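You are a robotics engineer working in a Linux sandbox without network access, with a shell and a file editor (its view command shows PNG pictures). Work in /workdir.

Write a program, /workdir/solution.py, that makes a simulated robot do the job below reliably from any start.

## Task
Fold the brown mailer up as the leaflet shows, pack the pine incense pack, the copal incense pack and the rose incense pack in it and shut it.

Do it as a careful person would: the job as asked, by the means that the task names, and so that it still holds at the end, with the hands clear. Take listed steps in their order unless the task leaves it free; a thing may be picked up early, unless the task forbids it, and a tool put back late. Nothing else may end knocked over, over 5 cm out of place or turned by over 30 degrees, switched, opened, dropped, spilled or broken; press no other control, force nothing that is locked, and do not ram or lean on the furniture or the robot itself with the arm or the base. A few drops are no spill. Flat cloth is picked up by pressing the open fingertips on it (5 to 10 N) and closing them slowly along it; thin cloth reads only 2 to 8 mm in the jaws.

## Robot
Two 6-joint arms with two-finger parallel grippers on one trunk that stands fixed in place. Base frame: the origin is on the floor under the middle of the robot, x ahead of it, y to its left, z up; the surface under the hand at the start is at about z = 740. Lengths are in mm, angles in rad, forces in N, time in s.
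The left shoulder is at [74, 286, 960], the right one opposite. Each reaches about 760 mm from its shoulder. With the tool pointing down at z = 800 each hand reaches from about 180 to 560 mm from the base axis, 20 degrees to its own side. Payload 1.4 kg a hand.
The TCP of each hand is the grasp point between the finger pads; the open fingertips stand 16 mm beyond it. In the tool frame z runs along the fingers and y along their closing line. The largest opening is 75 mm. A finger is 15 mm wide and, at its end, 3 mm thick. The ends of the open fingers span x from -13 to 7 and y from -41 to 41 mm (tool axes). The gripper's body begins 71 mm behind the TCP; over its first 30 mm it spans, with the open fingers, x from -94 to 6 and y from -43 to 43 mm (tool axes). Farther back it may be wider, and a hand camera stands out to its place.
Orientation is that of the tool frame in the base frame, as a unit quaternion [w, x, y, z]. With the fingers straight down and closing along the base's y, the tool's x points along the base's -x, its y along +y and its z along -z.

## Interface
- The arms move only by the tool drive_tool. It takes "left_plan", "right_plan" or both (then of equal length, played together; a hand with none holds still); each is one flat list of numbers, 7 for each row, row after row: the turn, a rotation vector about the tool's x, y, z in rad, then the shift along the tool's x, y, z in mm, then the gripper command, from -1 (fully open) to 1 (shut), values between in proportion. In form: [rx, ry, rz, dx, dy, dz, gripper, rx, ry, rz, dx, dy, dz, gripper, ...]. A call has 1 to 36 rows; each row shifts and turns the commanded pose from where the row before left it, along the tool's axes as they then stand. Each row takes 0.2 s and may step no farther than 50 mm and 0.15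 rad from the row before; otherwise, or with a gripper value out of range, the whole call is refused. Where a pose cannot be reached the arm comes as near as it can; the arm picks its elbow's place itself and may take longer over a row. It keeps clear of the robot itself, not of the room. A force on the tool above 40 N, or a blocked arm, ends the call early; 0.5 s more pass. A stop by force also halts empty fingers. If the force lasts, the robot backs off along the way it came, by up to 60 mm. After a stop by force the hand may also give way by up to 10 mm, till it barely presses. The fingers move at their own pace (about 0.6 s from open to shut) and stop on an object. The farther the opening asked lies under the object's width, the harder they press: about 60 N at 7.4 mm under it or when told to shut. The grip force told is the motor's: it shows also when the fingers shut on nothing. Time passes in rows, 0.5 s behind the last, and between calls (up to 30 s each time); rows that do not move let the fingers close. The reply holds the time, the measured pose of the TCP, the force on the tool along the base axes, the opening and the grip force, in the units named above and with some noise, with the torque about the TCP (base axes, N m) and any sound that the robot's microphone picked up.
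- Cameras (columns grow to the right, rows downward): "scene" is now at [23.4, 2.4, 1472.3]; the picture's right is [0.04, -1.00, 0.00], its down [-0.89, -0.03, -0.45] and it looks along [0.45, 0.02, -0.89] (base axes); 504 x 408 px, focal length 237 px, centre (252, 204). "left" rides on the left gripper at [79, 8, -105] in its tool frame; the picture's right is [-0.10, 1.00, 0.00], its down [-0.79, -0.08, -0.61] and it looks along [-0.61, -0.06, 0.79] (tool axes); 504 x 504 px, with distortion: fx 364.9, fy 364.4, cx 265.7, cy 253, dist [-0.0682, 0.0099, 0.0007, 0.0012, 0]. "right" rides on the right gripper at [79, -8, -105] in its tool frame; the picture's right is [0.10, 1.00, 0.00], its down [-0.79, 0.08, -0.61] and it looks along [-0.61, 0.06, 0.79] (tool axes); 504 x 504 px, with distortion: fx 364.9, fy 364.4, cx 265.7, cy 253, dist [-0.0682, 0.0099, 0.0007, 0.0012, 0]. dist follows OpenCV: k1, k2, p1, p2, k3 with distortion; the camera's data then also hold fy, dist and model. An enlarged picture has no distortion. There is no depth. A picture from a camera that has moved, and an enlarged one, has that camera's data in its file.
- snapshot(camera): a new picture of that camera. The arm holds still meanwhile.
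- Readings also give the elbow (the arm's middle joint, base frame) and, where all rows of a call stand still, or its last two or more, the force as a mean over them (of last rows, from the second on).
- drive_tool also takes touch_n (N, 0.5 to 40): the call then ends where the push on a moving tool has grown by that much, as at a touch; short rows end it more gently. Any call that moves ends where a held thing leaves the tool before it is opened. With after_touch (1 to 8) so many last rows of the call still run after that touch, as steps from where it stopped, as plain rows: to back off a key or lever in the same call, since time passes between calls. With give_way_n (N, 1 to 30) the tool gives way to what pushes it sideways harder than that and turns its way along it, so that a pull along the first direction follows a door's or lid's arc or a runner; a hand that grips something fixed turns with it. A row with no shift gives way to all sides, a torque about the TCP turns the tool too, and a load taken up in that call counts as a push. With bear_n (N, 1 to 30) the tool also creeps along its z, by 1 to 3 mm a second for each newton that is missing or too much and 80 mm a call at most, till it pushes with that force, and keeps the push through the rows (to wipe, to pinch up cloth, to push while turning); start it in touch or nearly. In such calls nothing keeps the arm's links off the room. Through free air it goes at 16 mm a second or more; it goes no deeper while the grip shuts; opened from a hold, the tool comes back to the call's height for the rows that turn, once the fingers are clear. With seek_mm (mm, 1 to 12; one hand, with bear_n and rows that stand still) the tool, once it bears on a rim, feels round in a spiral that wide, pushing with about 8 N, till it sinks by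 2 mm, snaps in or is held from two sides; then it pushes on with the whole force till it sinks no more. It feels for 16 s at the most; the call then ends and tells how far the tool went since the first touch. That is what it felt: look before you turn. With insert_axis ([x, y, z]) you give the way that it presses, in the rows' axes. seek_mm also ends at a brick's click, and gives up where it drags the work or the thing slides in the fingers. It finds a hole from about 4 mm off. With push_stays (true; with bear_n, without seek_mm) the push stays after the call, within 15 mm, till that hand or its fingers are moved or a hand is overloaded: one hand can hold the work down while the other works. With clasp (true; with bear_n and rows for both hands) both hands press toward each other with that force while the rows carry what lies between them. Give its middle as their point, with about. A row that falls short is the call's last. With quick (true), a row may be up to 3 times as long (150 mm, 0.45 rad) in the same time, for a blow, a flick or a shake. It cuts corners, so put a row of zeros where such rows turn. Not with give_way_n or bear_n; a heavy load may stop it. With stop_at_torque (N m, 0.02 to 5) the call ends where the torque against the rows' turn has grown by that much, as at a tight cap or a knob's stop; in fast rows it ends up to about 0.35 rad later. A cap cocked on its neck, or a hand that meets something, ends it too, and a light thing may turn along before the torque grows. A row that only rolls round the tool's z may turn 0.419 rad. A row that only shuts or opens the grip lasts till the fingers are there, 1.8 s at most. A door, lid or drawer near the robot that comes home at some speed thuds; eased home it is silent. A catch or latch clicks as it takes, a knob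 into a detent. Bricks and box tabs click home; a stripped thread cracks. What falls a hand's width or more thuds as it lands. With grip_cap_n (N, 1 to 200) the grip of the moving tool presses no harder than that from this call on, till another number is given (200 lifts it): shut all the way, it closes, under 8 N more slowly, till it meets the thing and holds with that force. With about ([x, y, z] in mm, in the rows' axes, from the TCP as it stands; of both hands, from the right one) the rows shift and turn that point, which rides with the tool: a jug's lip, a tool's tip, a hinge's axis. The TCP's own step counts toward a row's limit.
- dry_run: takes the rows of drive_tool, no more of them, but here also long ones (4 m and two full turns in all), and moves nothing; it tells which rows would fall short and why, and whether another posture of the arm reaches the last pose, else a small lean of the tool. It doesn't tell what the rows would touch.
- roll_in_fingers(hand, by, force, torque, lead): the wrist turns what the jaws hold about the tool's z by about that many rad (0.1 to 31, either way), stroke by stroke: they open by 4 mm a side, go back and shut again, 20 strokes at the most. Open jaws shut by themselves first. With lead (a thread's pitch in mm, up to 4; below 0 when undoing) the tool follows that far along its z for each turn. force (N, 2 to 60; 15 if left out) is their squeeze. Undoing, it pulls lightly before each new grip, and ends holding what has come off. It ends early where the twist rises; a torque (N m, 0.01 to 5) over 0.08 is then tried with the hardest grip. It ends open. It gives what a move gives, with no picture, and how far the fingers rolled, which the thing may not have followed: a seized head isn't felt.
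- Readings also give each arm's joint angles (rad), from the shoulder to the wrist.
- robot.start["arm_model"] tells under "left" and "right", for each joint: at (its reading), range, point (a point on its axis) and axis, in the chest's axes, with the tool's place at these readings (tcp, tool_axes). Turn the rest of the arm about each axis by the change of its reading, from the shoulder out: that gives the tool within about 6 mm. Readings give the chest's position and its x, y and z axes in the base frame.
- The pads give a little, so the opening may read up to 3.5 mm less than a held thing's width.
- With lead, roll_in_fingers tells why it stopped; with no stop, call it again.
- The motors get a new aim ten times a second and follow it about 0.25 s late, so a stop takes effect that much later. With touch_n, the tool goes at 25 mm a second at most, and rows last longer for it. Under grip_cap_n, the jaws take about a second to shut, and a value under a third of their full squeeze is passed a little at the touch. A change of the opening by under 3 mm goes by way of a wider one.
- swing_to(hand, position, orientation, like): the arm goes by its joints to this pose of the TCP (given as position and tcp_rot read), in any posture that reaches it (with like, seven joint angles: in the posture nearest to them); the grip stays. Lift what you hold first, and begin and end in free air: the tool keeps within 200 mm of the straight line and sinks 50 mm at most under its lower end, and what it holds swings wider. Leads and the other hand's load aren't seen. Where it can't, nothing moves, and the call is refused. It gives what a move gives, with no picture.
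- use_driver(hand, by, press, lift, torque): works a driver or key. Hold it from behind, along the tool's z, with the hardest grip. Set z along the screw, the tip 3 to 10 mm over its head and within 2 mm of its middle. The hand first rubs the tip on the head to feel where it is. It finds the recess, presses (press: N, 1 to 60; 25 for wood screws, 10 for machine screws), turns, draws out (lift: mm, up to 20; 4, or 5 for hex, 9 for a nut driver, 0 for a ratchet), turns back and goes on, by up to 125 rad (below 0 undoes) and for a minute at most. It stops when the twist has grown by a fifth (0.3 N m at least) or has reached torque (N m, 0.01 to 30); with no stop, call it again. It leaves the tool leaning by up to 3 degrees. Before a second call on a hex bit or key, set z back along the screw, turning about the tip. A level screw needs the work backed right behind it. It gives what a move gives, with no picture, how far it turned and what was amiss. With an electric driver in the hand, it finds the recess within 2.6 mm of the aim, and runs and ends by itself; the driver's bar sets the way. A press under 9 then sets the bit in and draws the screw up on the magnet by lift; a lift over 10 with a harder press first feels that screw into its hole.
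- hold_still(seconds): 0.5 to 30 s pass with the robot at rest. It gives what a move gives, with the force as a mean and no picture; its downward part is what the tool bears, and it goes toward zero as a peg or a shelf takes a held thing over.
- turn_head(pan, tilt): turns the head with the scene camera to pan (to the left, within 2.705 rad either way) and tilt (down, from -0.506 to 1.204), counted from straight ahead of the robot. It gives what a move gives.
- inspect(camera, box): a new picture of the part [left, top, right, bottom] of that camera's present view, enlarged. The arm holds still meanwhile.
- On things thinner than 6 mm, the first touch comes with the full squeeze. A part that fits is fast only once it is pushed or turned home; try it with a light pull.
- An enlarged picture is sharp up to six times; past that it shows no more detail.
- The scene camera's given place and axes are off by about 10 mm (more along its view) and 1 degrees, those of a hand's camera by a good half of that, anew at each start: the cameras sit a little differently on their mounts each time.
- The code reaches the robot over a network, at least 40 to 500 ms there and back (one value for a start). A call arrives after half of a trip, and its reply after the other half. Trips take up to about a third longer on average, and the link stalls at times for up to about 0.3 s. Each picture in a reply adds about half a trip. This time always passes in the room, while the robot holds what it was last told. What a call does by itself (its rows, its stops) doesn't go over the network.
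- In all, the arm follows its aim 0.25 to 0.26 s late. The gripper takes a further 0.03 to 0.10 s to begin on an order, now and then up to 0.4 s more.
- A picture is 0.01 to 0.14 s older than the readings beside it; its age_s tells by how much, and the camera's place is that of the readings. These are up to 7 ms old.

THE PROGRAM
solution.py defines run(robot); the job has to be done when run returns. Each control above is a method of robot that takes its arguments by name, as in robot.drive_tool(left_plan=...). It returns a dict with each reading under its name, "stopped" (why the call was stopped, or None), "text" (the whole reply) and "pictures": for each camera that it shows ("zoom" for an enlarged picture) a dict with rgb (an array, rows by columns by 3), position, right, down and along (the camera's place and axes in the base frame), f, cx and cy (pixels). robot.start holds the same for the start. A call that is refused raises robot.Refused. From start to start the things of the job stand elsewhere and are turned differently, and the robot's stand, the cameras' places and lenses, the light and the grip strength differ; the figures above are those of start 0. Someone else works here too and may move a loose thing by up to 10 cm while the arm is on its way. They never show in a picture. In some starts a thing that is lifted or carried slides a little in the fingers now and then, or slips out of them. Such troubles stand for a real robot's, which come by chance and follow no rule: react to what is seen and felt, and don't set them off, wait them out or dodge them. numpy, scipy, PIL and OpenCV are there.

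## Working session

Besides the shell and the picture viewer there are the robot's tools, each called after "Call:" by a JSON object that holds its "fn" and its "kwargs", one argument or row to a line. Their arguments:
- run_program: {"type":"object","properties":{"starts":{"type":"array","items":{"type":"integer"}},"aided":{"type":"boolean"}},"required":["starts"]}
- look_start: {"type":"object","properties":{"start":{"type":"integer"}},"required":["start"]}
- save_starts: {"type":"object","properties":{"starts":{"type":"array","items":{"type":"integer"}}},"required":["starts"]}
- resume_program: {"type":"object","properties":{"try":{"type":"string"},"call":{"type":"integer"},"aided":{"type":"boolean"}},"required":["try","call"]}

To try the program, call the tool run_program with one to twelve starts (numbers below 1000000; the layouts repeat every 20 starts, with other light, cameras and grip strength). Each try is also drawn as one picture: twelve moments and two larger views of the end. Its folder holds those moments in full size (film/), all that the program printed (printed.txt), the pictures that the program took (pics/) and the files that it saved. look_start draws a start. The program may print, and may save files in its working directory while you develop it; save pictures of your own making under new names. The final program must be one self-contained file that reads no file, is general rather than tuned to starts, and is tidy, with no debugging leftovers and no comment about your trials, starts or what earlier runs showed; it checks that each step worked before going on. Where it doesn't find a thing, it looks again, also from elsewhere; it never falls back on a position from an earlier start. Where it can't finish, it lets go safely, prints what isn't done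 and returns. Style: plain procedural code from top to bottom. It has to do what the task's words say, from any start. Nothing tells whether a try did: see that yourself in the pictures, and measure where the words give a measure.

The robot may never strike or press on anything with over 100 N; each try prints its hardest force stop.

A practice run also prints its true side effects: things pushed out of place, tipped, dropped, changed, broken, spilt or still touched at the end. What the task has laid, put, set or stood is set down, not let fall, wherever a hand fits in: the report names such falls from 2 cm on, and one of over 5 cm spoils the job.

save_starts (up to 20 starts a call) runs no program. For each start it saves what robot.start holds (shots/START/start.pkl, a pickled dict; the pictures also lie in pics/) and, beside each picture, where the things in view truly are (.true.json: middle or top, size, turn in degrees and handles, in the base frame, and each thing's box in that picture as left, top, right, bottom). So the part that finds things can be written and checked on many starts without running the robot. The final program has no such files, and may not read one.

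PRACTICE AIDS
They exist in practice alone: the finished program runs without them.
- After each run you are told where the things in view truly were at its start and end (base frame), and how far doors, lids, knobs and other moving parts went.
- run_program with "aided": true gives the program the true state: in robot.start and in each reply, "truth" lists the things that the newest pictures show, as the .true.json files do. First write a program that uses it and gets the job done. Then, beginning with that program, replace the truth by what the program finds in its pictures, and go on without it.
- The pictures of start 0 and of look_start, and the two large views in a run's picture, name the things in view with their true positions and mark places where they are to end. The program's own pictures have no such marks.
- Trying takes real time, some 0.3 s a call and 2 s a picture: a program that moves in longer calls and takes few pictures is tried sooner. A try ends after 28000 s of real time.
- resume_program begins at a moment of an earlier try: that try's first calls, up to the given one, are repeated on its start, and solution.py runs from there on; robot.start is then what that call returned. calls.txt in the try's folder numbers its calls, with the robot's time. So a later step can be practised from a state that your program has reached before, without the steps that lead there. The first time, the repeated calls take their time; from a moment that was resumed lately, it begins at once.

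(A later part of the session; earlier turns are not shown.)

```bash
cd /workdir; ls; wc -l src/*.py
```

```text
__pycache__
cal0.py
clr.py
clrfit.py
e.py
fake.py
geo.py
hs.py
k0.py
kin.py
mk.sh
mont.py
pics
ps.py
rect.py
runs
shots
solution.py
src
start0
state
t.py
tab.py
vis0.py
  140 src/a_math.py
  230 src/b_see.py
  234 src/c_arm.py
   83 src/d_cal.py
  110 src/dev.py
   64 src/e_track.py
  318 src/f_fold.py
 1179 total
```

```bash
cd /workdir; cat src/a_math.py src/c_arm.py
```

```text
"""Fold a roll-end mailer with two arms, pack three incense packs in it and shut it."""
import re

import cv2
import numpy as np
from scipy.ndimage import map_coordinates
from scipy.optimize import least_squares
from scipy.spatial.transform import Rotation

# ---------------------------------------------------------------- geometry (mm, degrees)

TABLE = 740.0
SIDE = {"left": 1, "right": -1}
OTHER = {"left": "right", "right": "left"}
DOWN = np.diag([-1.0, 1.0, -1.0])
TIP = np.array([0.0, 0.0, 16.0])


def vec(*x):
    return np.array(x, float)


def unit(v):
    v = np.asarray(v, float)
    return v / np.linalg.norm(v, axis=-1, keepdims=True)


def rot(w):
    return cv2.Rodrigues(np.asarray(w, float))[0]


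def rotvec(R):
    return Rotation.from_matrix(R).as_rotvec()


def turn(axis, degrees):
    return rot(unit(axis) * np.radians(degrees))


def rx(degrees):
    return turn((1, 0, 0), degrees)


def ry(degrees):
    return turn((0, 1, 0), degrees)


def rz(degrees):
    return turn((0, 0, 1), degrees)


def cos(degrees):
    return np.cos(np.radians(degrees))


def sin(degrees):
    return np.sin(np.radians(degrees))


def frame(z, x):
    """Tool axes with the fingers along z and the camera side towards x."""
    z = unit(z)
    x = unit(np.asarray(x, float) - z * (z @ x))
    return np.c_[x, np.cross(z, x), z]


# ---------------------------------------------------------------- arm kinematics

JOINT_POINT = np.array([[0, 0, 0], [20, 0, 0], [20, 0, 264], [-40, 0, 509], [-79.5, 0, 583], [-40, 0, 583]])
JOINT_AXIS = np.array([[0, 0, 1], [0, 1, 0], [0, 1, 0], [0, 1, 0], [1, 0, 0], [0, 0, 1]], float)
JOINT_LOW = vec(-2.58, -1.535, 0.035, -1.535, -1.535, -2.059)
JOINT_HIGH = vec(2.58, 2.059, 3.054, 1.535, 1.535, 2.059)
LINK_MASS = ((1, (20, 0, 132), 1.5), (2, (-35, 0, 385), 1.0), (3, (-60, 0, 560), 0.5),
             (4, (-45, 0, 590), 0.4), (5, (-40, 0, 660), 0.7))
WRIST_TO_TCP = vec(44, 0, 166.25)


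def shoulder(hand):
    return vec(60, 300 * SIDE[hand], 960)


def joints_for(hand, p, R):
    """Joint angles (zero: arm straight up) for a TCP pose; beyond reach, the stretched arm."""
    w = p - R @ WRIST_TO_TCP - shoulder(hand)
    swing = np.arctan2(w[1], w[0])
    local = rot((0, 0, -swing)) @ R
    yaw = -np.arcsin(np.clip(local[1, 2], -1, 1))
    pitch = (np.arctan2(local[0, 2], local[2, 2]) + 0.5) % (2 * np.pi) - 0.5
    rest = (rot((0, pitch, 0)) @ rot((yaw, 0, 0))).T @ local
    x = np.hypot(w[0], w[1]) - 20 - 74 * np.sin(pitch)
    z = w[2] - 74 * np.cos(pitch)
    upper, fore = 264, np.hypot(60, 245)
    bend = np.arccos(np.clip((x * x + z * z - upper ** 2 - fore ** 2) / (2 * upper * fore), -1, 1))
    lift = np.arctan2(x, z) - np.arctan2(fore * np.sin(bend), upper + fore * np.cos(bend))
    elbow = bend + np.arctan2(60, 245)
    return vec(swing, lift, elbow, pitch - lift - elbow, yaw, np.arctan2(rest[1, 0], rest[0, 0]))


def reach_margin(hand, p, R):
    """How far (rad) the nearest joint is from its end; the stretched elbow counts as an end."""
    q = joints_for(hand, p, R)
    return min((q - JOINT_LOW).min(), (JOINT_HIGH - q).min(), q[2] - 0.45)


# Balls (centre in tool axes from the fingertips, radius) that stand for the hand behind its fingers.
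HAND_BALLS = np.array([(x, y, -102, 17) for x in (-8, -80) for y in (-30, 30)]
                      + [(85, 0, -129, 22), (-44, 0, -150, 32), (-44, 0, -185, 45)], float)


def room_margin(tip, R):
    """How far the hand is from the table and from the robot's own plate, which overhangs the table."""
    x, _, z = (tip + HAND_BALLS[:, :3] @ R.T).T
    return (np.minimum(np.maximum(x - 162, z - 852), z - TABLE) - HAND_BALLS[:, 3]).min()


def links_at(hand, q):
    R, t, links = np.eye(3), shoulder(hand), []
    for point, axis, angle in zip(JOINT_POINT, JOINT_AXIS, q):
        step = rot(axis * angle)
        t = t + R @ (point - step @ point)
        R = R @ step
        links.append((R, t))
    return links


def tool_at(hand, q):
    R, t = links_at(hand, q)[-1]
    return t + R @ (JOINT_POINT[5] + WRIST_TO_TCP), R


def weight_torques(hand, q):
    links = links_at(hand, q)
    points = np.array([t + R @ p for (R, t), p in zip(links, JOINT_POINT)])
    axes = np.array([R @ a for (R, _), a in zip(links, JOINT_AXIS)])
    torque = np.zeros(6)
    for k, centre, mass in LINK_MASS:
        arm = links[k][1] + links[k][0] @ centre - points[:k + 1]
        torque[:k + 1] += 9.81e-3 * mass * (arm[:, 0] * axes[:k + 1, 1] - arm[:, 1] * axes[:k + 1, 0])
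    return torque


# ---------------------------------------------------------------- where the arms truly are
# An arm's calibration: joint offsets [0:6], sag of joints 2 to 5 [6:10], turn [10:13] and shift [13:16]
# of its foot, turn [16:19] and shift [19:22] of its camera on the mount.

CALIBRATION_SPREAD = np.r_[[0.05] * 6, 0.003, 0.004, 0.015, 0.015, 0.01, 0.01, 0.03, 20, 20, 5, [0.012] * 3, [6] * 3]
FINGER_CORNER = vec(6.0, 1.5, 15.5)


def camera_mount(hand):
    s = SIDE[hand]
    along = unit((-0.609, -0.0595 * s, 0.791))
    right = unit(np.cross((0, 0, -1), along) * (1, 1, 0))
    return vec(79, 8 * s, -105), np.c_[right, np.cross(along, right), along]


def joint_errors(hand, cal, q):
    return cal[:6] + np.r_[0, cal[6:10] * weight_torques(hand, q)[1:5], 0]


def true_pose(hand, cal, p, R):
    """The TCP's true pose for a pose as the motors read it."""
    q = joints_for(hand, p, R)
    p, R = tool_at(hand, q + joint_errors(hand, cal, q))
    foot = rot(cal[10:13])
    return foot @ (p - shoulder(hand)) + shoulder(hand) + cal[13:16], foot @ R


def motor_pose(hand, cal, p, R):
    """The pose to command so that the TCP truly is at p, R."""
    foot = rot(cal[10:13])
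    q = joints_for(hand, foot.T @ (p - shoulder(hand) - cal[13:16]) + shoulder(hand), foot.T @ R)
    return tool_at(hand, q - joint_errors(hand, cal, q - joint_errors(hand, cal, q)))


def true_mount(hand, cal):
    place, axes = camera_mount(hand)
    return place + cal[19:22], rot(cal[16:19]) @ axes


def true_view(hand, cal, view):
    """A hand camera's view with the camera where it truly is."""
    place, axes = camera_mount(hand)
    R = view["R"] @ axes.T
    R = rot(rotvec(R))
    p, R = true_pose(hand, cal, view["p"] - R @ place, R)
    place, axes = true_mount(hand, cal)
    return dict(view, p=p + R @ place, R=R @ axes)


def fingertip_pixels(views):
    """The two open fingertips, from pictures that show them before changing backgrounds."""
    bright = np.percentile([v["rgb"][..., 0] for v in views], 85, axis=0).astype(np.float32)
    fine = cv2.resize(bright, None, fx=4, fy=4, interpolation=cv2.INTER_CUBIC)
    level = (np.percentile(bright[120:260, 150:380], 70) + np.median(bright[330:400, 110:140])) / 2
    _, labels = cv2.connectedComponents((fine < level).astype(np.uint8))
    dark = (fine < level) & (labels == np.bincount(labels[1800:][labels[1800:] > 0]).argmax())
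    tips = []
    for left, right in ((90, 265), (275, 470)):
        rows, columns = np.nonzero(dark[:, 4 * left:4 * right])
        top = rows.min()
        tips.append(((columns[(rows >= top + 6) & (rows <= top + 12)].mean() + 0.5) / 4 + left - 0.5, top / 4 - 0.5))
    return np.array(tips)


def sighting(view, box, edges, x):
    """A camera pose measured on the blank, with the weights that its accuracy deserves."""
    seen = shifted(view, x)
    steps = np.diag([1e-4] * 3 + [0.03] * 3)
    base = edge_misses(seen, box, edges)
    slope = np.array([(edge_misses(shifted(seen, s), box, edges) - base) / s.max() for s in steps]).T
    spread = np.linalg.inv(slope.T @ slope / 0.6 ** 2) + np.diag([0.002] * 3 + [0.6] * 3) ** 2
    return seen["p"], seen["R"], np.linalg.cholesky(np.linalg.inv(spread)).T


def fit_arm(hand, cal, sightings, tips=None):
    """Calibration that explains the sightings [(view as read, place, axes, weights)] and the fingertips."""
    corners = np.array([FINGER_CORNER * (1, s, 1) + (0, 37.5 * s, 0) for s in (-1, 1)])

    def misses(cal):
        out = [cal / CALIBRATION_SPREAD]
        for view, p, R, weights in sightings:
            model = true_view(hand, cal, view)
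            out.append(weights @ np.r_[rotvec(model["R"] @ R.T), model["p"] - p])
        if tips is not None:
            p, R = true_mount(hand, cal)
            out.append((project(dict(sightings[0][0], p=p, R=R), corners) - tips).ravel() / 0.4)
        return np.concatenate(out)

    fit = least_squares(misses, cal, x_scale=CALIBRATION_SPREAD, loss="soft_l1", f_scale=2.5, max_nfev=15)
    return fit.x, fit.fun[22:]


# ---------------------------------------------------------------- moving
# A goal for a hand is (fingertip point, tool axes, opening, force that the tips exert), truly, in the room.

ROW_TIME = 0.2
JOINT_STIFFNESS = vec(80, 80, 80, 13, 13, 13)
NO_FORCE = np.zeros(3)


class Failed(Exception):
    """A step that could not be done."""


def new_rig(robot):
    rig = {"robot": robot, "read": robot.start, "head": view_of(robot.start["pictures"]["scene"]),
           "scene": np.zeros(6), "cal": {h: np.zeros(22) for h in SIDE}, "goal": {}, "aim": {}, "trim": {},
           "folds": dict(FLAT), "clicks": 0}
    for hand in SIDE:
        restart_from_here(rig, hand, 75.0)
    return rig


def read_pose(rig, hand):
    w, x, y, z = rig["read"][hand + "_tcp_rot"]
    return np.array(rig["read"][hand + "_position"], float), Rotation.from_quat((x, y, z, w)).as_matrix()


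def tip_pose(rig, hand):
    """Where the fingertips are now."""
    p, R = true_pose(hand, rig["cal"][hand], *read_pose(rig, hand))
    return p + R @ TIP, R


def restart_from_here(rig, hand, gap):
    rig["aim"][hand], rig["trim"][hand] = read_pose(rig, hand), np.zeros(3)
    rig["goal"][hand] = (*tip_pose(rig, hand), gap, NO_FORCE)


def command_for(rig, hand, goal):
    """The pose to command for a goal: the soft joints are led ahead by what the force bends them."""
    tip, R, _, force = goal
    p, R = motor_pose(hand, rig["cal"][hand], tip - R @ TIP, R)
    if not force.any():
        return p, R
    q = joints_for(hand, p, R)
    torque = [np.cross(p + R @ TIP - t - L @ point, force) @ L @ axis / 1000
              for (L, t), point, axis in zip(links_at(hand, q), JOINT_POINT, JOINT_AXIS)]
    return tool_at(hand, q + torque / JOINT_STIFFNESS)


def between(a, b, share):
    return (a[0] + (b[0] - a[0]) * share, a[1] @ rot(rotvec(a[1].T @ b[1]) * share),
            a[2] + (b[2] - a[2]) * share, a[3] + (b[3] - a[3]) * share)


def rows_needed(a, b, speed):
    way = np.linalg.norm(b[0] - a[0]) + 3 * np.linalg.norm(b[3] - a[3])
    return max(1, int(np.ceil(max(way / min(speed * ROW_TIME, 42),
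                                  np.linalg.norm(rotvec(a[1].T @ b[1])) / min(speed / 700, 0.135),
                                  abs(b[2] - a[2]) / min(speed * ROW_TIME * 2, 25)) - 1e-6)))


def plan_for(rig, hand, goals):
    rows = []
    for goal in goals:
        (p0, R0), (p1, R1) = rig["aim"][hand], command_for(rig, hand, goal)
        p1 = p1 + rig["trim"][hand]
        rows += [*rotvec(R0.T @ R1), *R0.T @ (p1 - p0), np.clip(1 - goal[2] / 37.5, -1, 1)]
        rig["aim"][hand], rig["goal"][hand] = (p1, R1), goal
    return [float(x) for x in rows]


def drive(rig, speed=120.0, pause=0, cap=None, **paths):
    """Lead one or both hands through lists of goals, in step, at no more than speed (mm/s)."""
    goals = {hand: [rig["goal"][hand]] for hand in paths}
    for k in range(max(len(path) for path in paths.values())):
        legs = {hand: (goals[hand][-1], path[min(k, len(path) - 1)]) for hand, path in paths.items()}
        count = max(rows_needed(a, b, speed) for a, b in legs.values())
        for hand, (a, b) in legs.items():
            goals[hand] += [between(a, b, (i + 1) / count) for i in range(count)]
    goals = {hand: path[1:] + path[-1:] * pause for hand, path in goals.items()}
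    count = min(len(path) for path in goals.values())
    for first in range(0, count, 36):
        plans = {hand + "_plan": plan_for(rig, hand, path[first:first + 36]) for hand, path in goals.items()}
        rig["read"] = rig["robot"].drive_tool(**plans, **({"grip_cap_n": cap} if cap else {}))
        rig["clicks"] += "heard: click" in rig["read"]["text"]
        stop = rig["read"]["stopped"] or ""
        if stop or "out of reach" in rig["read"]["text"]:
            row = re.search(r"row (\d+)", stop)
            done = min(first + int(row.group(1)) if row else count, count) - 1
            for hand in paths:
                restart_from_here(rig, hand, goals[hand][done][2])
            if "left the tool" not in stop:
                return False
            return drive(rig, speed, **{hand: path[min(done + 1, count - 1):] for hand, path in goals.items()})
    return True


def grip(rig, hand, gap, cap=200):
    """Move the fingers alone, pressing no harder than cap (N); gives the opening."""
    tip, R, _, force = rig["goal"][hand]
    rig["goal"][hand] = tip, R, gap, force
    drive(rig, cap=cap, **{hand: [rig["goal"][hand]]})
    return rig["read"][hand + "_opening"]


def travel(rig, speed=220.0, pause=0, **goals):
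    """A long way through free air: the tips go straight, the wrists turn as their joints allow."""
    paths = {}
    for hand, goal in goals.items():
        a, b = (joints_for(hand, g[0] - g[1] @ TIP, g[1]) for g in (rig["goal"][hand], goal))
        steps = [between(rig["goal"][hand], goal, share) + (share,) for share in (1 / 3, 2 / 3)]
        paths[hand] = [(p, tool_at(hand, a + (b - a) * share)[1], gap, NO_FORCE) for p, _, gap, _, share in steps] + [goal]
        rig["trim"][hand] = np.zeros(3)
    return drive(rig, speed, pause, **paths)


def settle(rig, *hands):
    """In free air: take up most of what the soft joints leave between goal and reading."""
    for hand in hands:
        rig["trim"][hand] = rig["trim"][hand] + 0.6 * np.clip(rig["goal"][hand][0] - tip_pose(rig, hand)[0], -12, 12)
    drive(rig, **{hand: [rig["goal"][hand]] for hand in hands})


def look(rig, hand):
    return true_view(hand, rig["cal"][hand], view_of(rig["robot"].snapshot(camera=hand)["pictures"][hand]))


def look_down(rig, centre, half_width):
    """An enlarged view from the head of the place around a point."""
    whole = shifted(rig["head"], rig["scene"])
    x, y = project(whole, np.asarray(centre, float))
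    w = half_width * whole["f"][0] / ((centre - whole["p"]) @ whole["R"][:, 2])
    w = min(w, 250)
    x, y = np.clip(x, w, 504 - w), np.clip(y, 0.81 * w, 408 - 0.81 * w)
    reply = rig["robot"].inspect(camera="scene", box=[int(x - w), int(y - 0.81 * w), int(x + w), int(y + 0.81 * w)])
    return shifted(view_of(reply["pictures"]["zoom"]), rig["scene"])


def park_pose(hand):
    return vec(290, 430 * SIDE[hand], 960), rz(-30 * SIDE[hand]) @ DOWN, 75.0, NO_FORCE
```

```bash
cd /workdir; cat src/f_fold.py
```

```text
# ---------------------------------------------------------------- folding: shared means
# Places and directions are written for the left side and mirrored for the right.

CREASE_STIFFNESS = 0.064
PINCH_PRESS = 24.0
HOLD_PRESS = 24.0


def mirrored(side, point):
    return vec(*point) * (1, SIDE[side], 1)


def mirrored_axes(side, R):
    return frame(mirrored(side, R[:, 2]), mirrored(side, R[:, 0]))


def leaning(side, lean, towards, camera):
    """Tool axes of a hand that leans from upright towards a compass direction (0: the lid, 90: its own side),
    with the camera towards another."""
    return frame(-mirrored(side, (sin(lean) * cos(towards), sin(lean) * sin(towards), cos(lean))),
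                 mirrored(side, (cos(camera), sin(camera), 0)))


def box_goal(rig, tip, R, gap=0.0, force=NO_FORCE):
    spin = rz(rig["box"][2])
    return in_room(rig["box"], tip), spin @ R, gap, spin @ force


def tip_in_box(rig, hand):
    return in_box(rig["box"], tip_pose(rig, hand)[0])


def set_after(angle):
    """The angle to which a crease springs back from a fold."""
    return float(np.clip(0.66 * angle - 12, 0, 71))


def crease_moment(name, rest, angle):
    """What it takes (N mm) to hold a crease that rests at one angle at another."""
    _, crease, outward, outline = PANELS[name]
    ends = [p @ vec(outward[1], outward[0]) for p in np.array(outline) if abs((p - crease) @ outward) < 0.1]
    return CREASE_STIFFNESS * np.ptp(ends) * max(angle - max(rest, set_after(angle)), 0)


def above(goal, height):
    """The same pose without force, drawn back along the fingers until it is this high over the table."""
    tip, R, gap, _ = goal
    return tip - R[:, 2] * (TABLE + height - tip[2]) / -R[2, 2], R, gap, NO_FORCE


def lifted(goal, height):
    return vec(*goal[0][:2], TABLE + height), goal[1], goal[2], NO_FORCE


def hold_down(rig, hand, point, R, press=HOLD_PRESS, hover=14):
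    """Pin the mailer to the table with shut fingertips."""
    goal = box_goal(rig, (*point, CARD + 3), R)
    travel(rig, **{hand: lifted(goal, min(110, rig["goal"][hand][0][2] - TABLE))})
    drive(rig, **{hand: [lifted(goal, hover)]})
    settle(rig, hand)
    rig["hold"] = hand, goal, press
    drive(rig, 70, **{hand: [goal, holding(rig, NO_FORCE)]})


def holding(rig, push):
    """The holding hand's goal while the other hand pushes the mailer with this force."""
    _, (tip, R, gap, _), press = rig["hold"]
    return tip, R, gap, vec(-0.7 * push[0], -0.7 * push[1], -press)


def drive_held(rig, speed, hand, path, **options):
    return drive(rig, speed, **options, **{hand: path, rig["hold"][0]: [holding(rig, goal[3]) for goal in path]})


def let_go(rig, height=110):
    hand, goal, _ = rig.pop("hold")
    drive(rig, 150, **{hand: [goal, lifted(goal, 20), lifted(goal, height)]})


def stand_aside(rig):
    travel(rig, **{hand: (vec(330, rig["box"][1] / 2 + 340 * s, 900), rx(-20 * s) @ DOWN, rig["goal"][hand][2], NO_FORCE)
                   for hand, s in SIDE.items()})


def pinch_up(rig, side, edge, outward, camera, roll, squeeze):
    """Raise a flat flap: one fingertip pins its crease, the other pinches its edge, and the hand rolls.

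    Gives the angle at which the flap then rests, or None if it has slipped."""
    out = vec(*outward, 0)

    def rolled(angle, gap, press, rise=0):
        spin = turn(np.cross(out, (0, 0, 1)), angle)
        inner = vec(*edge, CARD + rise) - out * (71.5 if angle < 0 else 68)
        return box_goal(rig, mirrored(side, inner + spin @ out * (gap or 66) / 2),
                        mirrored_axes(side, spin @ frame((0, 0, -1), (*camera, 0))), gap, vec(0, 0, -press))

    over = rolled(-2.5, 75.0, 0)
    travel(rig, **{side: above(over, 60)})
    drive(rig, **{side: [above(over, 9)]})
    settle(rig, side)
    drive(rig, 70, **{side: [over, rolled(-2.5, 75.0, PINCH_PRESS)]})
    angles, gaps = np.linspace(4, roll, 7), [grip(rig, side, 0.0, squeeze)]
    for part in (angles[:3], angles[3:]):
        drive(rig, 55, **{side: [rolled(a, 0.0, PINCH_PRESS) for a in part]})
        gaps.append(rig["read"][side + "_opening"])
        if gaps[-1] < 59:
            break
    DEBUG("   pinch gaps", gaps); PEEK(rig, side)
    rest = set_after(part[-1])
    drive(rig, 140, **{side: [rolled((part[-1] + rest) / 2, 0.0, PINCH_PRESS), rolled(rest, 0.0, 10)]})
    grip(rig, side, 75.0)
    last = rolled(rest, 75.0, 0, 2)
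    drive(rig, 140, **{side: [last, above(last, 100)]})
    return rest if gaps[-1] >= 59 else None


def push_goal(rig, folds, name, spot, R, moment, lever, riding=(0, 0), clear=0.0):
    """Where shut fingertips push a panel at a flat spot, and with what force.

    While the panel lies flatter than riding[1] degrees its edge, at spot, rides on the fingers riding[0] behind their tips."""
    outward, normal = panel_directions(folds, name)
    back, face = panel_directions(dict(folds, **{name: max(folds[name], riding[1])}), name)
    stand_off = CARD / 2 + clear + 6.3 * abs(face @ R[:, 0]) + 2.7 * abs(face @ R[:, 1])
    tip = on_panel(folds, name, (*spot, CARD / 2)) - riding[0] * back - stand_off * face
    return box_goal(rig, tip, R, 0.0, 0.7 * moment / lever * normal)


def push_fold(rig, hand, name, goal_at, target):
    """Push a panel round to the target angle and ease it back; goal_at gives the hand's goal for an angle and a moment."""
    rest = rig["folds"][name]
    path = [goal_at(a, crease_moment(name, rest, a)) for a in np.linspace(rest, target, int((target - rest) / 12) + 2)]
    drive_held(rig, 90, hand, path)
    goal, normal = path[-1], unit(path[-1][0] - goal_at(target - 2, crease_moment(name, rest, target))[0])
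    for _ in range(3):
        short = (goal[0] - tip_pose(rig, hand)[0]) @ normal
        DEBUG("   push", name, "short %.1f" % short, "miss", in_box(rig["box"], goal[0]) - tip_in_box(rig, hand), rig["read"][hand + "_force"], goal[3])
        if short < 3:
            break
        goal = (*goal[:3], goal[3] + normal * min(0.3 * short, 3))
        drive_held(rig, 90, hand, [goal])
    PEEK(rig, hand)
    rest = max(rest, set_after(target))
    angles = np.linspace(target, rest - 7, int((target - rest) / 15) + 2)[1:]
    drive_held(rig, 160, hand, [goal_at(a, 0.6 * crease_moment(name, rest, a)) for a in angles])
    rig["folds"][name] = rest


def moved(rig, side, goal, step):
    """A goal without force, shifted by a step in the mailer's axes."""
    return goal[0] + rz(rig["box"][2]) @ mirrored(side, step), goal[1], goal[2], NO_FORCE


# ---------------------------------------------------------------- folding the tray

def lift(rig, side, name, *pinch):
    for _ in range(3):
        rest = pinch_up(rig, side, *pinch)
        if rest:
            rig["folds"][name] = rest
            return
        if "hold" not in rig:
            stand_aside(rig)
            locate(rig)
    raise Failed("the %s wall could not be raised" % name)


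def lift_strip(rig, side):
    lift(rig, side, side + " inner", (-24, 260), (0, 1), (-1, 0), 48, 10)


def lift_front(rig, side):
    lift(rig, side, "front", (-118.5, 50), (-1, 0), (0, 1), 40, 14)


def lid_corner_goal(rig, side, angle, moment):
    """Shut fingertips under the lid's far corner, where there is most room, as it carries the back wall along."""
    folds = dict(rig["folds"], back=angle, lid=moment * 0.4 / 13)
    return push_goal(rig, folds, "lid", (211, 84 * SIDE[side]), leaning(side, np.interp(angle, (6, 28), (58, 76)), 100, 190),
                     moment, 160, clear=np.interp(angle, (25, 80), (7, 2)))


def reach_under_lid(rig, side, angle):
    start = lid_corner_goal(rig, side, angle, 0)
    outside = moved(rig, side, start, (-7, 42, 2))
    travel(rig, **{side: lifted(outside, max(110, outside[0][2] - TABLE))})
    drive(rig, 160, **{side: [moved(rig, side, outside, (0, 0, 10))]})
    settle(rig, side)
    drive(rig, 100, **{side: [outside, start]})


def push_lid_up(rig, side, target):
    push_fold(rig, side, "back", lambda angle, moment: lid_corner_goal(rig, side, angle, moment), target)
    drive(rig, 200, **{side: [moved(rig, side, rig["goal"][side], (0, 100, 0))]})


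def lift_back(rig, side):
    """Pressing the raised front wall flat tips the blank, so that the other hand gets under the lid."""
    other = OTHER[side]
    hold_down(rig, other, (-90, -20 * SIDE[side]), leaning(other, 24, 70, 100), 8, 28)
    PEEK(rig, 0)
    reach_under_lid(rig, side, 6)
    let_go(rig, 40)
    PEEK(rig, 0)
    hold_down(rig, other, (-5, -8 * SIDE[side]), leaning(other, 38, 123, 95), hover=20)
    PEEK(rig, 0)
    rig["folds"]["back"] = 6.0
    push_lid_up(rig, side, 85)


def overbend_back(rig, side):
    other = OTHER[side]
    hold_down(rig, other, (-17, -79 * SIDE[side]), leaning(other, 48, 107, 62))
    reach_under_lid(rig, side, rig["folds"]["back"] - 5)
    push_lid_up(rig, side, 108)


def push_front(rig, side, target):
    """One push on the front wall from outside, as deep under its edge as the fingers get."""
    depth = min(71 * sin(rig["folds"]["front"]) - 3, 23)

    def goal_at(angle, moment):
        R = mirrored_axes(side, rx(-22) @ ry(-14) @ rz(-90) @ DOWN)
        return push_goal(rig, dict(rig["folds"], front=angle), "front", (-118.5, 32 * SIDE[side]), R, moment,
                         71 - depth * (angle > 64), (depth, 64))

    outside = moved(rig, side, goal_at(rig["folds"]["front"], 0), (-8 - 0.45 * depth, 0, 0))
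    travel(rig, **{side: lifted(outside, 100)})
    drive(rig, 140, **{side: [moved(rig, side, outside, (0, 0, 14))]})
    settle(rig, side)
    drive(rig, 80, **{side: [outside]})
    push_fold(rig, side, "front", goal_at, target)
    outside = moved(rig, side, rig["goal"][side], (-10, 0, 0))
    drive(rig, 200, **{side: [outside, lifted(outside, 100)]})


def push_ear(rig, side, wall, target):
    """Turn an ear in, from under its edge."""
    name, end = "%s %s ear" % (side, wall), {"front": -1, "back": 1}[wall]
    R = leaning(side, 46, 109, 160) if wall == "back" else leaning(side, 38, 82, 186)

    def goal_at(angle, moment):
        return push_goal(rig, dict(rig["folds"], **{name: angle}), name, (end * 89, 153 * SIDE[side]), R, moment,
                         43 - 16 * (angle > 50), (16, 50))

    start = goal_at(rig["folds"][name], 0)
    outside = moved(rig, side, start, (0, 26, 0))
    travel(rig, **{side: lifted(outside, 110)})
    drive(rig, 160, **{side: [outside]})
    settle(rig, side)
    drive(rig, 90, **{side: [start]})
    push_fold(rig, side, name, goal_at, target)
    outside = moved(rig, side, rig["goal"][side], (0, 22, 5))
    drive(rig, 200, **{side: [outside, above(outside, 110)]})


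# The roll of a side wall: the folds of outer wall, top and inner wall; how far from its crease one fingertip touches
# the inner wall; the hand's lean and opening; the force that it exerts (inwards, upwards).
ROLL = np.array([
    (0, 0, 8, 51, 36, 0, 0, 0), (12, 4, 22, 48, 40, 0, 0.3, 0.6), (30, 8, 36, 48, 47, 20, 0.8, 0.7),
    (46, 9, 40, 52, 53, 75, 1.2, 0.3), (62, 10, 45, 55, 55, 75, 1.5, -0.5), (74, 14, 56, 56, 48, 75, 1.2, -1.5),
    (80, 20, 72, 56, 33, 68, 1.3, -2.8), (83, 26, 86, 55, 26, 59, 1.3, -3.2), (85, 32, 100, 53, 15, 46, 1, -3),
    (88, 42, 113, 50, 3, 28, 0, -1), (90, 70, 107, 48, 0, 12, 0, 0)])


def roll_goal(rig, side, outer, top, inner, reach, lean, gap, inwards, upwards):
    folds = dict(rig["folds"], **{side + " outer": outer, side + " top": top, side + " inner": inner})
    R = rx(-lean * SIDE[side]) @ DOWN
    touch = on_panel(folds, side + " inner", (-31, (191.1 + reach) * SIDE[side], -2.5 * (outer + top + inner < 140)))
    return box_goal(rig, touch + R[:, 1] * SIDE[side] * gap / 2, R, gap, mirrored(side, (0, -inwards, upwards))), folds


def roll_side(rig, side):
    """Raise the outer wall and roll the inner one over the ears until its tab clicks into the floor."""
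    path = [roll_goal(rig, side, *row)[0] for row in ROLL]
    outside = moved(rig, side, lifted(path[0], 7), (0, 28, 0))
    travel(rig, **{side: lifted(outside, 70)})
    drive(rig, 140, **{side: [lifted(outside, 14)]})
    settle(rig, side)
    drive(rig, 70, **{side: [outside, path[0]]})
    drive_held(rig, 70, side, path[1:])
    DEBUG("   roll miss", in_box(rig["box"], path[-1][0]) - tip_in_box(rig, side), live(rig))

    def seated(height, gap, press, tilt=14):
        return box_goal(rig, mirrored(side, (-32, 110, height)), ry(tilt) @ DOWN, gap, vec(0, 0, -press))

    clicks = rig["clicks"]
    drive_held(rig, 70, side, [seated(26, 8.8, 0), seated(7, 8.8, 10)])
    for press in (20, 26, 31):
        drive_held(rig, 60, side, [seated(7, 8.8, press)], pause=1)
        DEBUG("   press", press, tip_in_box(rig, side), rig["read"][side + "_force"], live(rig))
        if rig["clicks"] > clicks:
            break
    rig["folds"].update({"%s %s" % (side, name): 90.0 for name in ("outer", "top", "inner", "front ear", "back ear")})
    drive_held(rig, 120, side, [seated(12, 8.8, 0), seated(16, 26, 0), seated(40, 26, 0, 0), seated(110, 26, 0, -10)])


def square_back(rig, side):
    """Push the back wall upright until its ears catch under the side walls' tops; the other hand backs its foot."""
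    def goal_at(angle, force):
        R = leaning(side, 71, np.interp(angle, (40, 90), (106, 80)), 182)
        return push_goal(rig, dict(rig["folds"], back=angle), "back", (106, 93 * SIDE[side]), R, force / 0.7, 1)

    hold_down(rig, OTHER[side], (41, 64 * SIDE[side]), leaning(OTHER[side], 46, 137, 102))
    start = goal_at(rig["folds"]["back"] - 7, 0)
    outside = moved(rig, side, start, (-20, 95, 25))
    travel(rig, **{side: lifted(outside, 150)})
    drive(rig, 160, **{side: [outside]})
    settle(rig, side)
    drive(rig, 120, **{side: [start]})
    drive_held(rig, 90, side, [goal_at(angle, 4) for angle in np.linspace(rig["folds"]["back"], 75, 4)])
    for force in (4, 8, 12, 16, 20, 24):
        drive_held(rig, 90, side, [goal_at(92, force)])
        DEBUG("   square", force, in_box(rig["box"], rig["goal"][side][0]) - tip_in_box(rig, side), rig["read"][side + "_force"], tip_in_box(rig, OTHER[side]), live(rig))
    drive_held(rig, 160, side, [goal_at(82, 0)])
    rig["folds"]["back"] = 89.0
    drive(rig, 200, **{side: [moved(rig, side, rig["goal"][side], (0, 105, 15))]})
```

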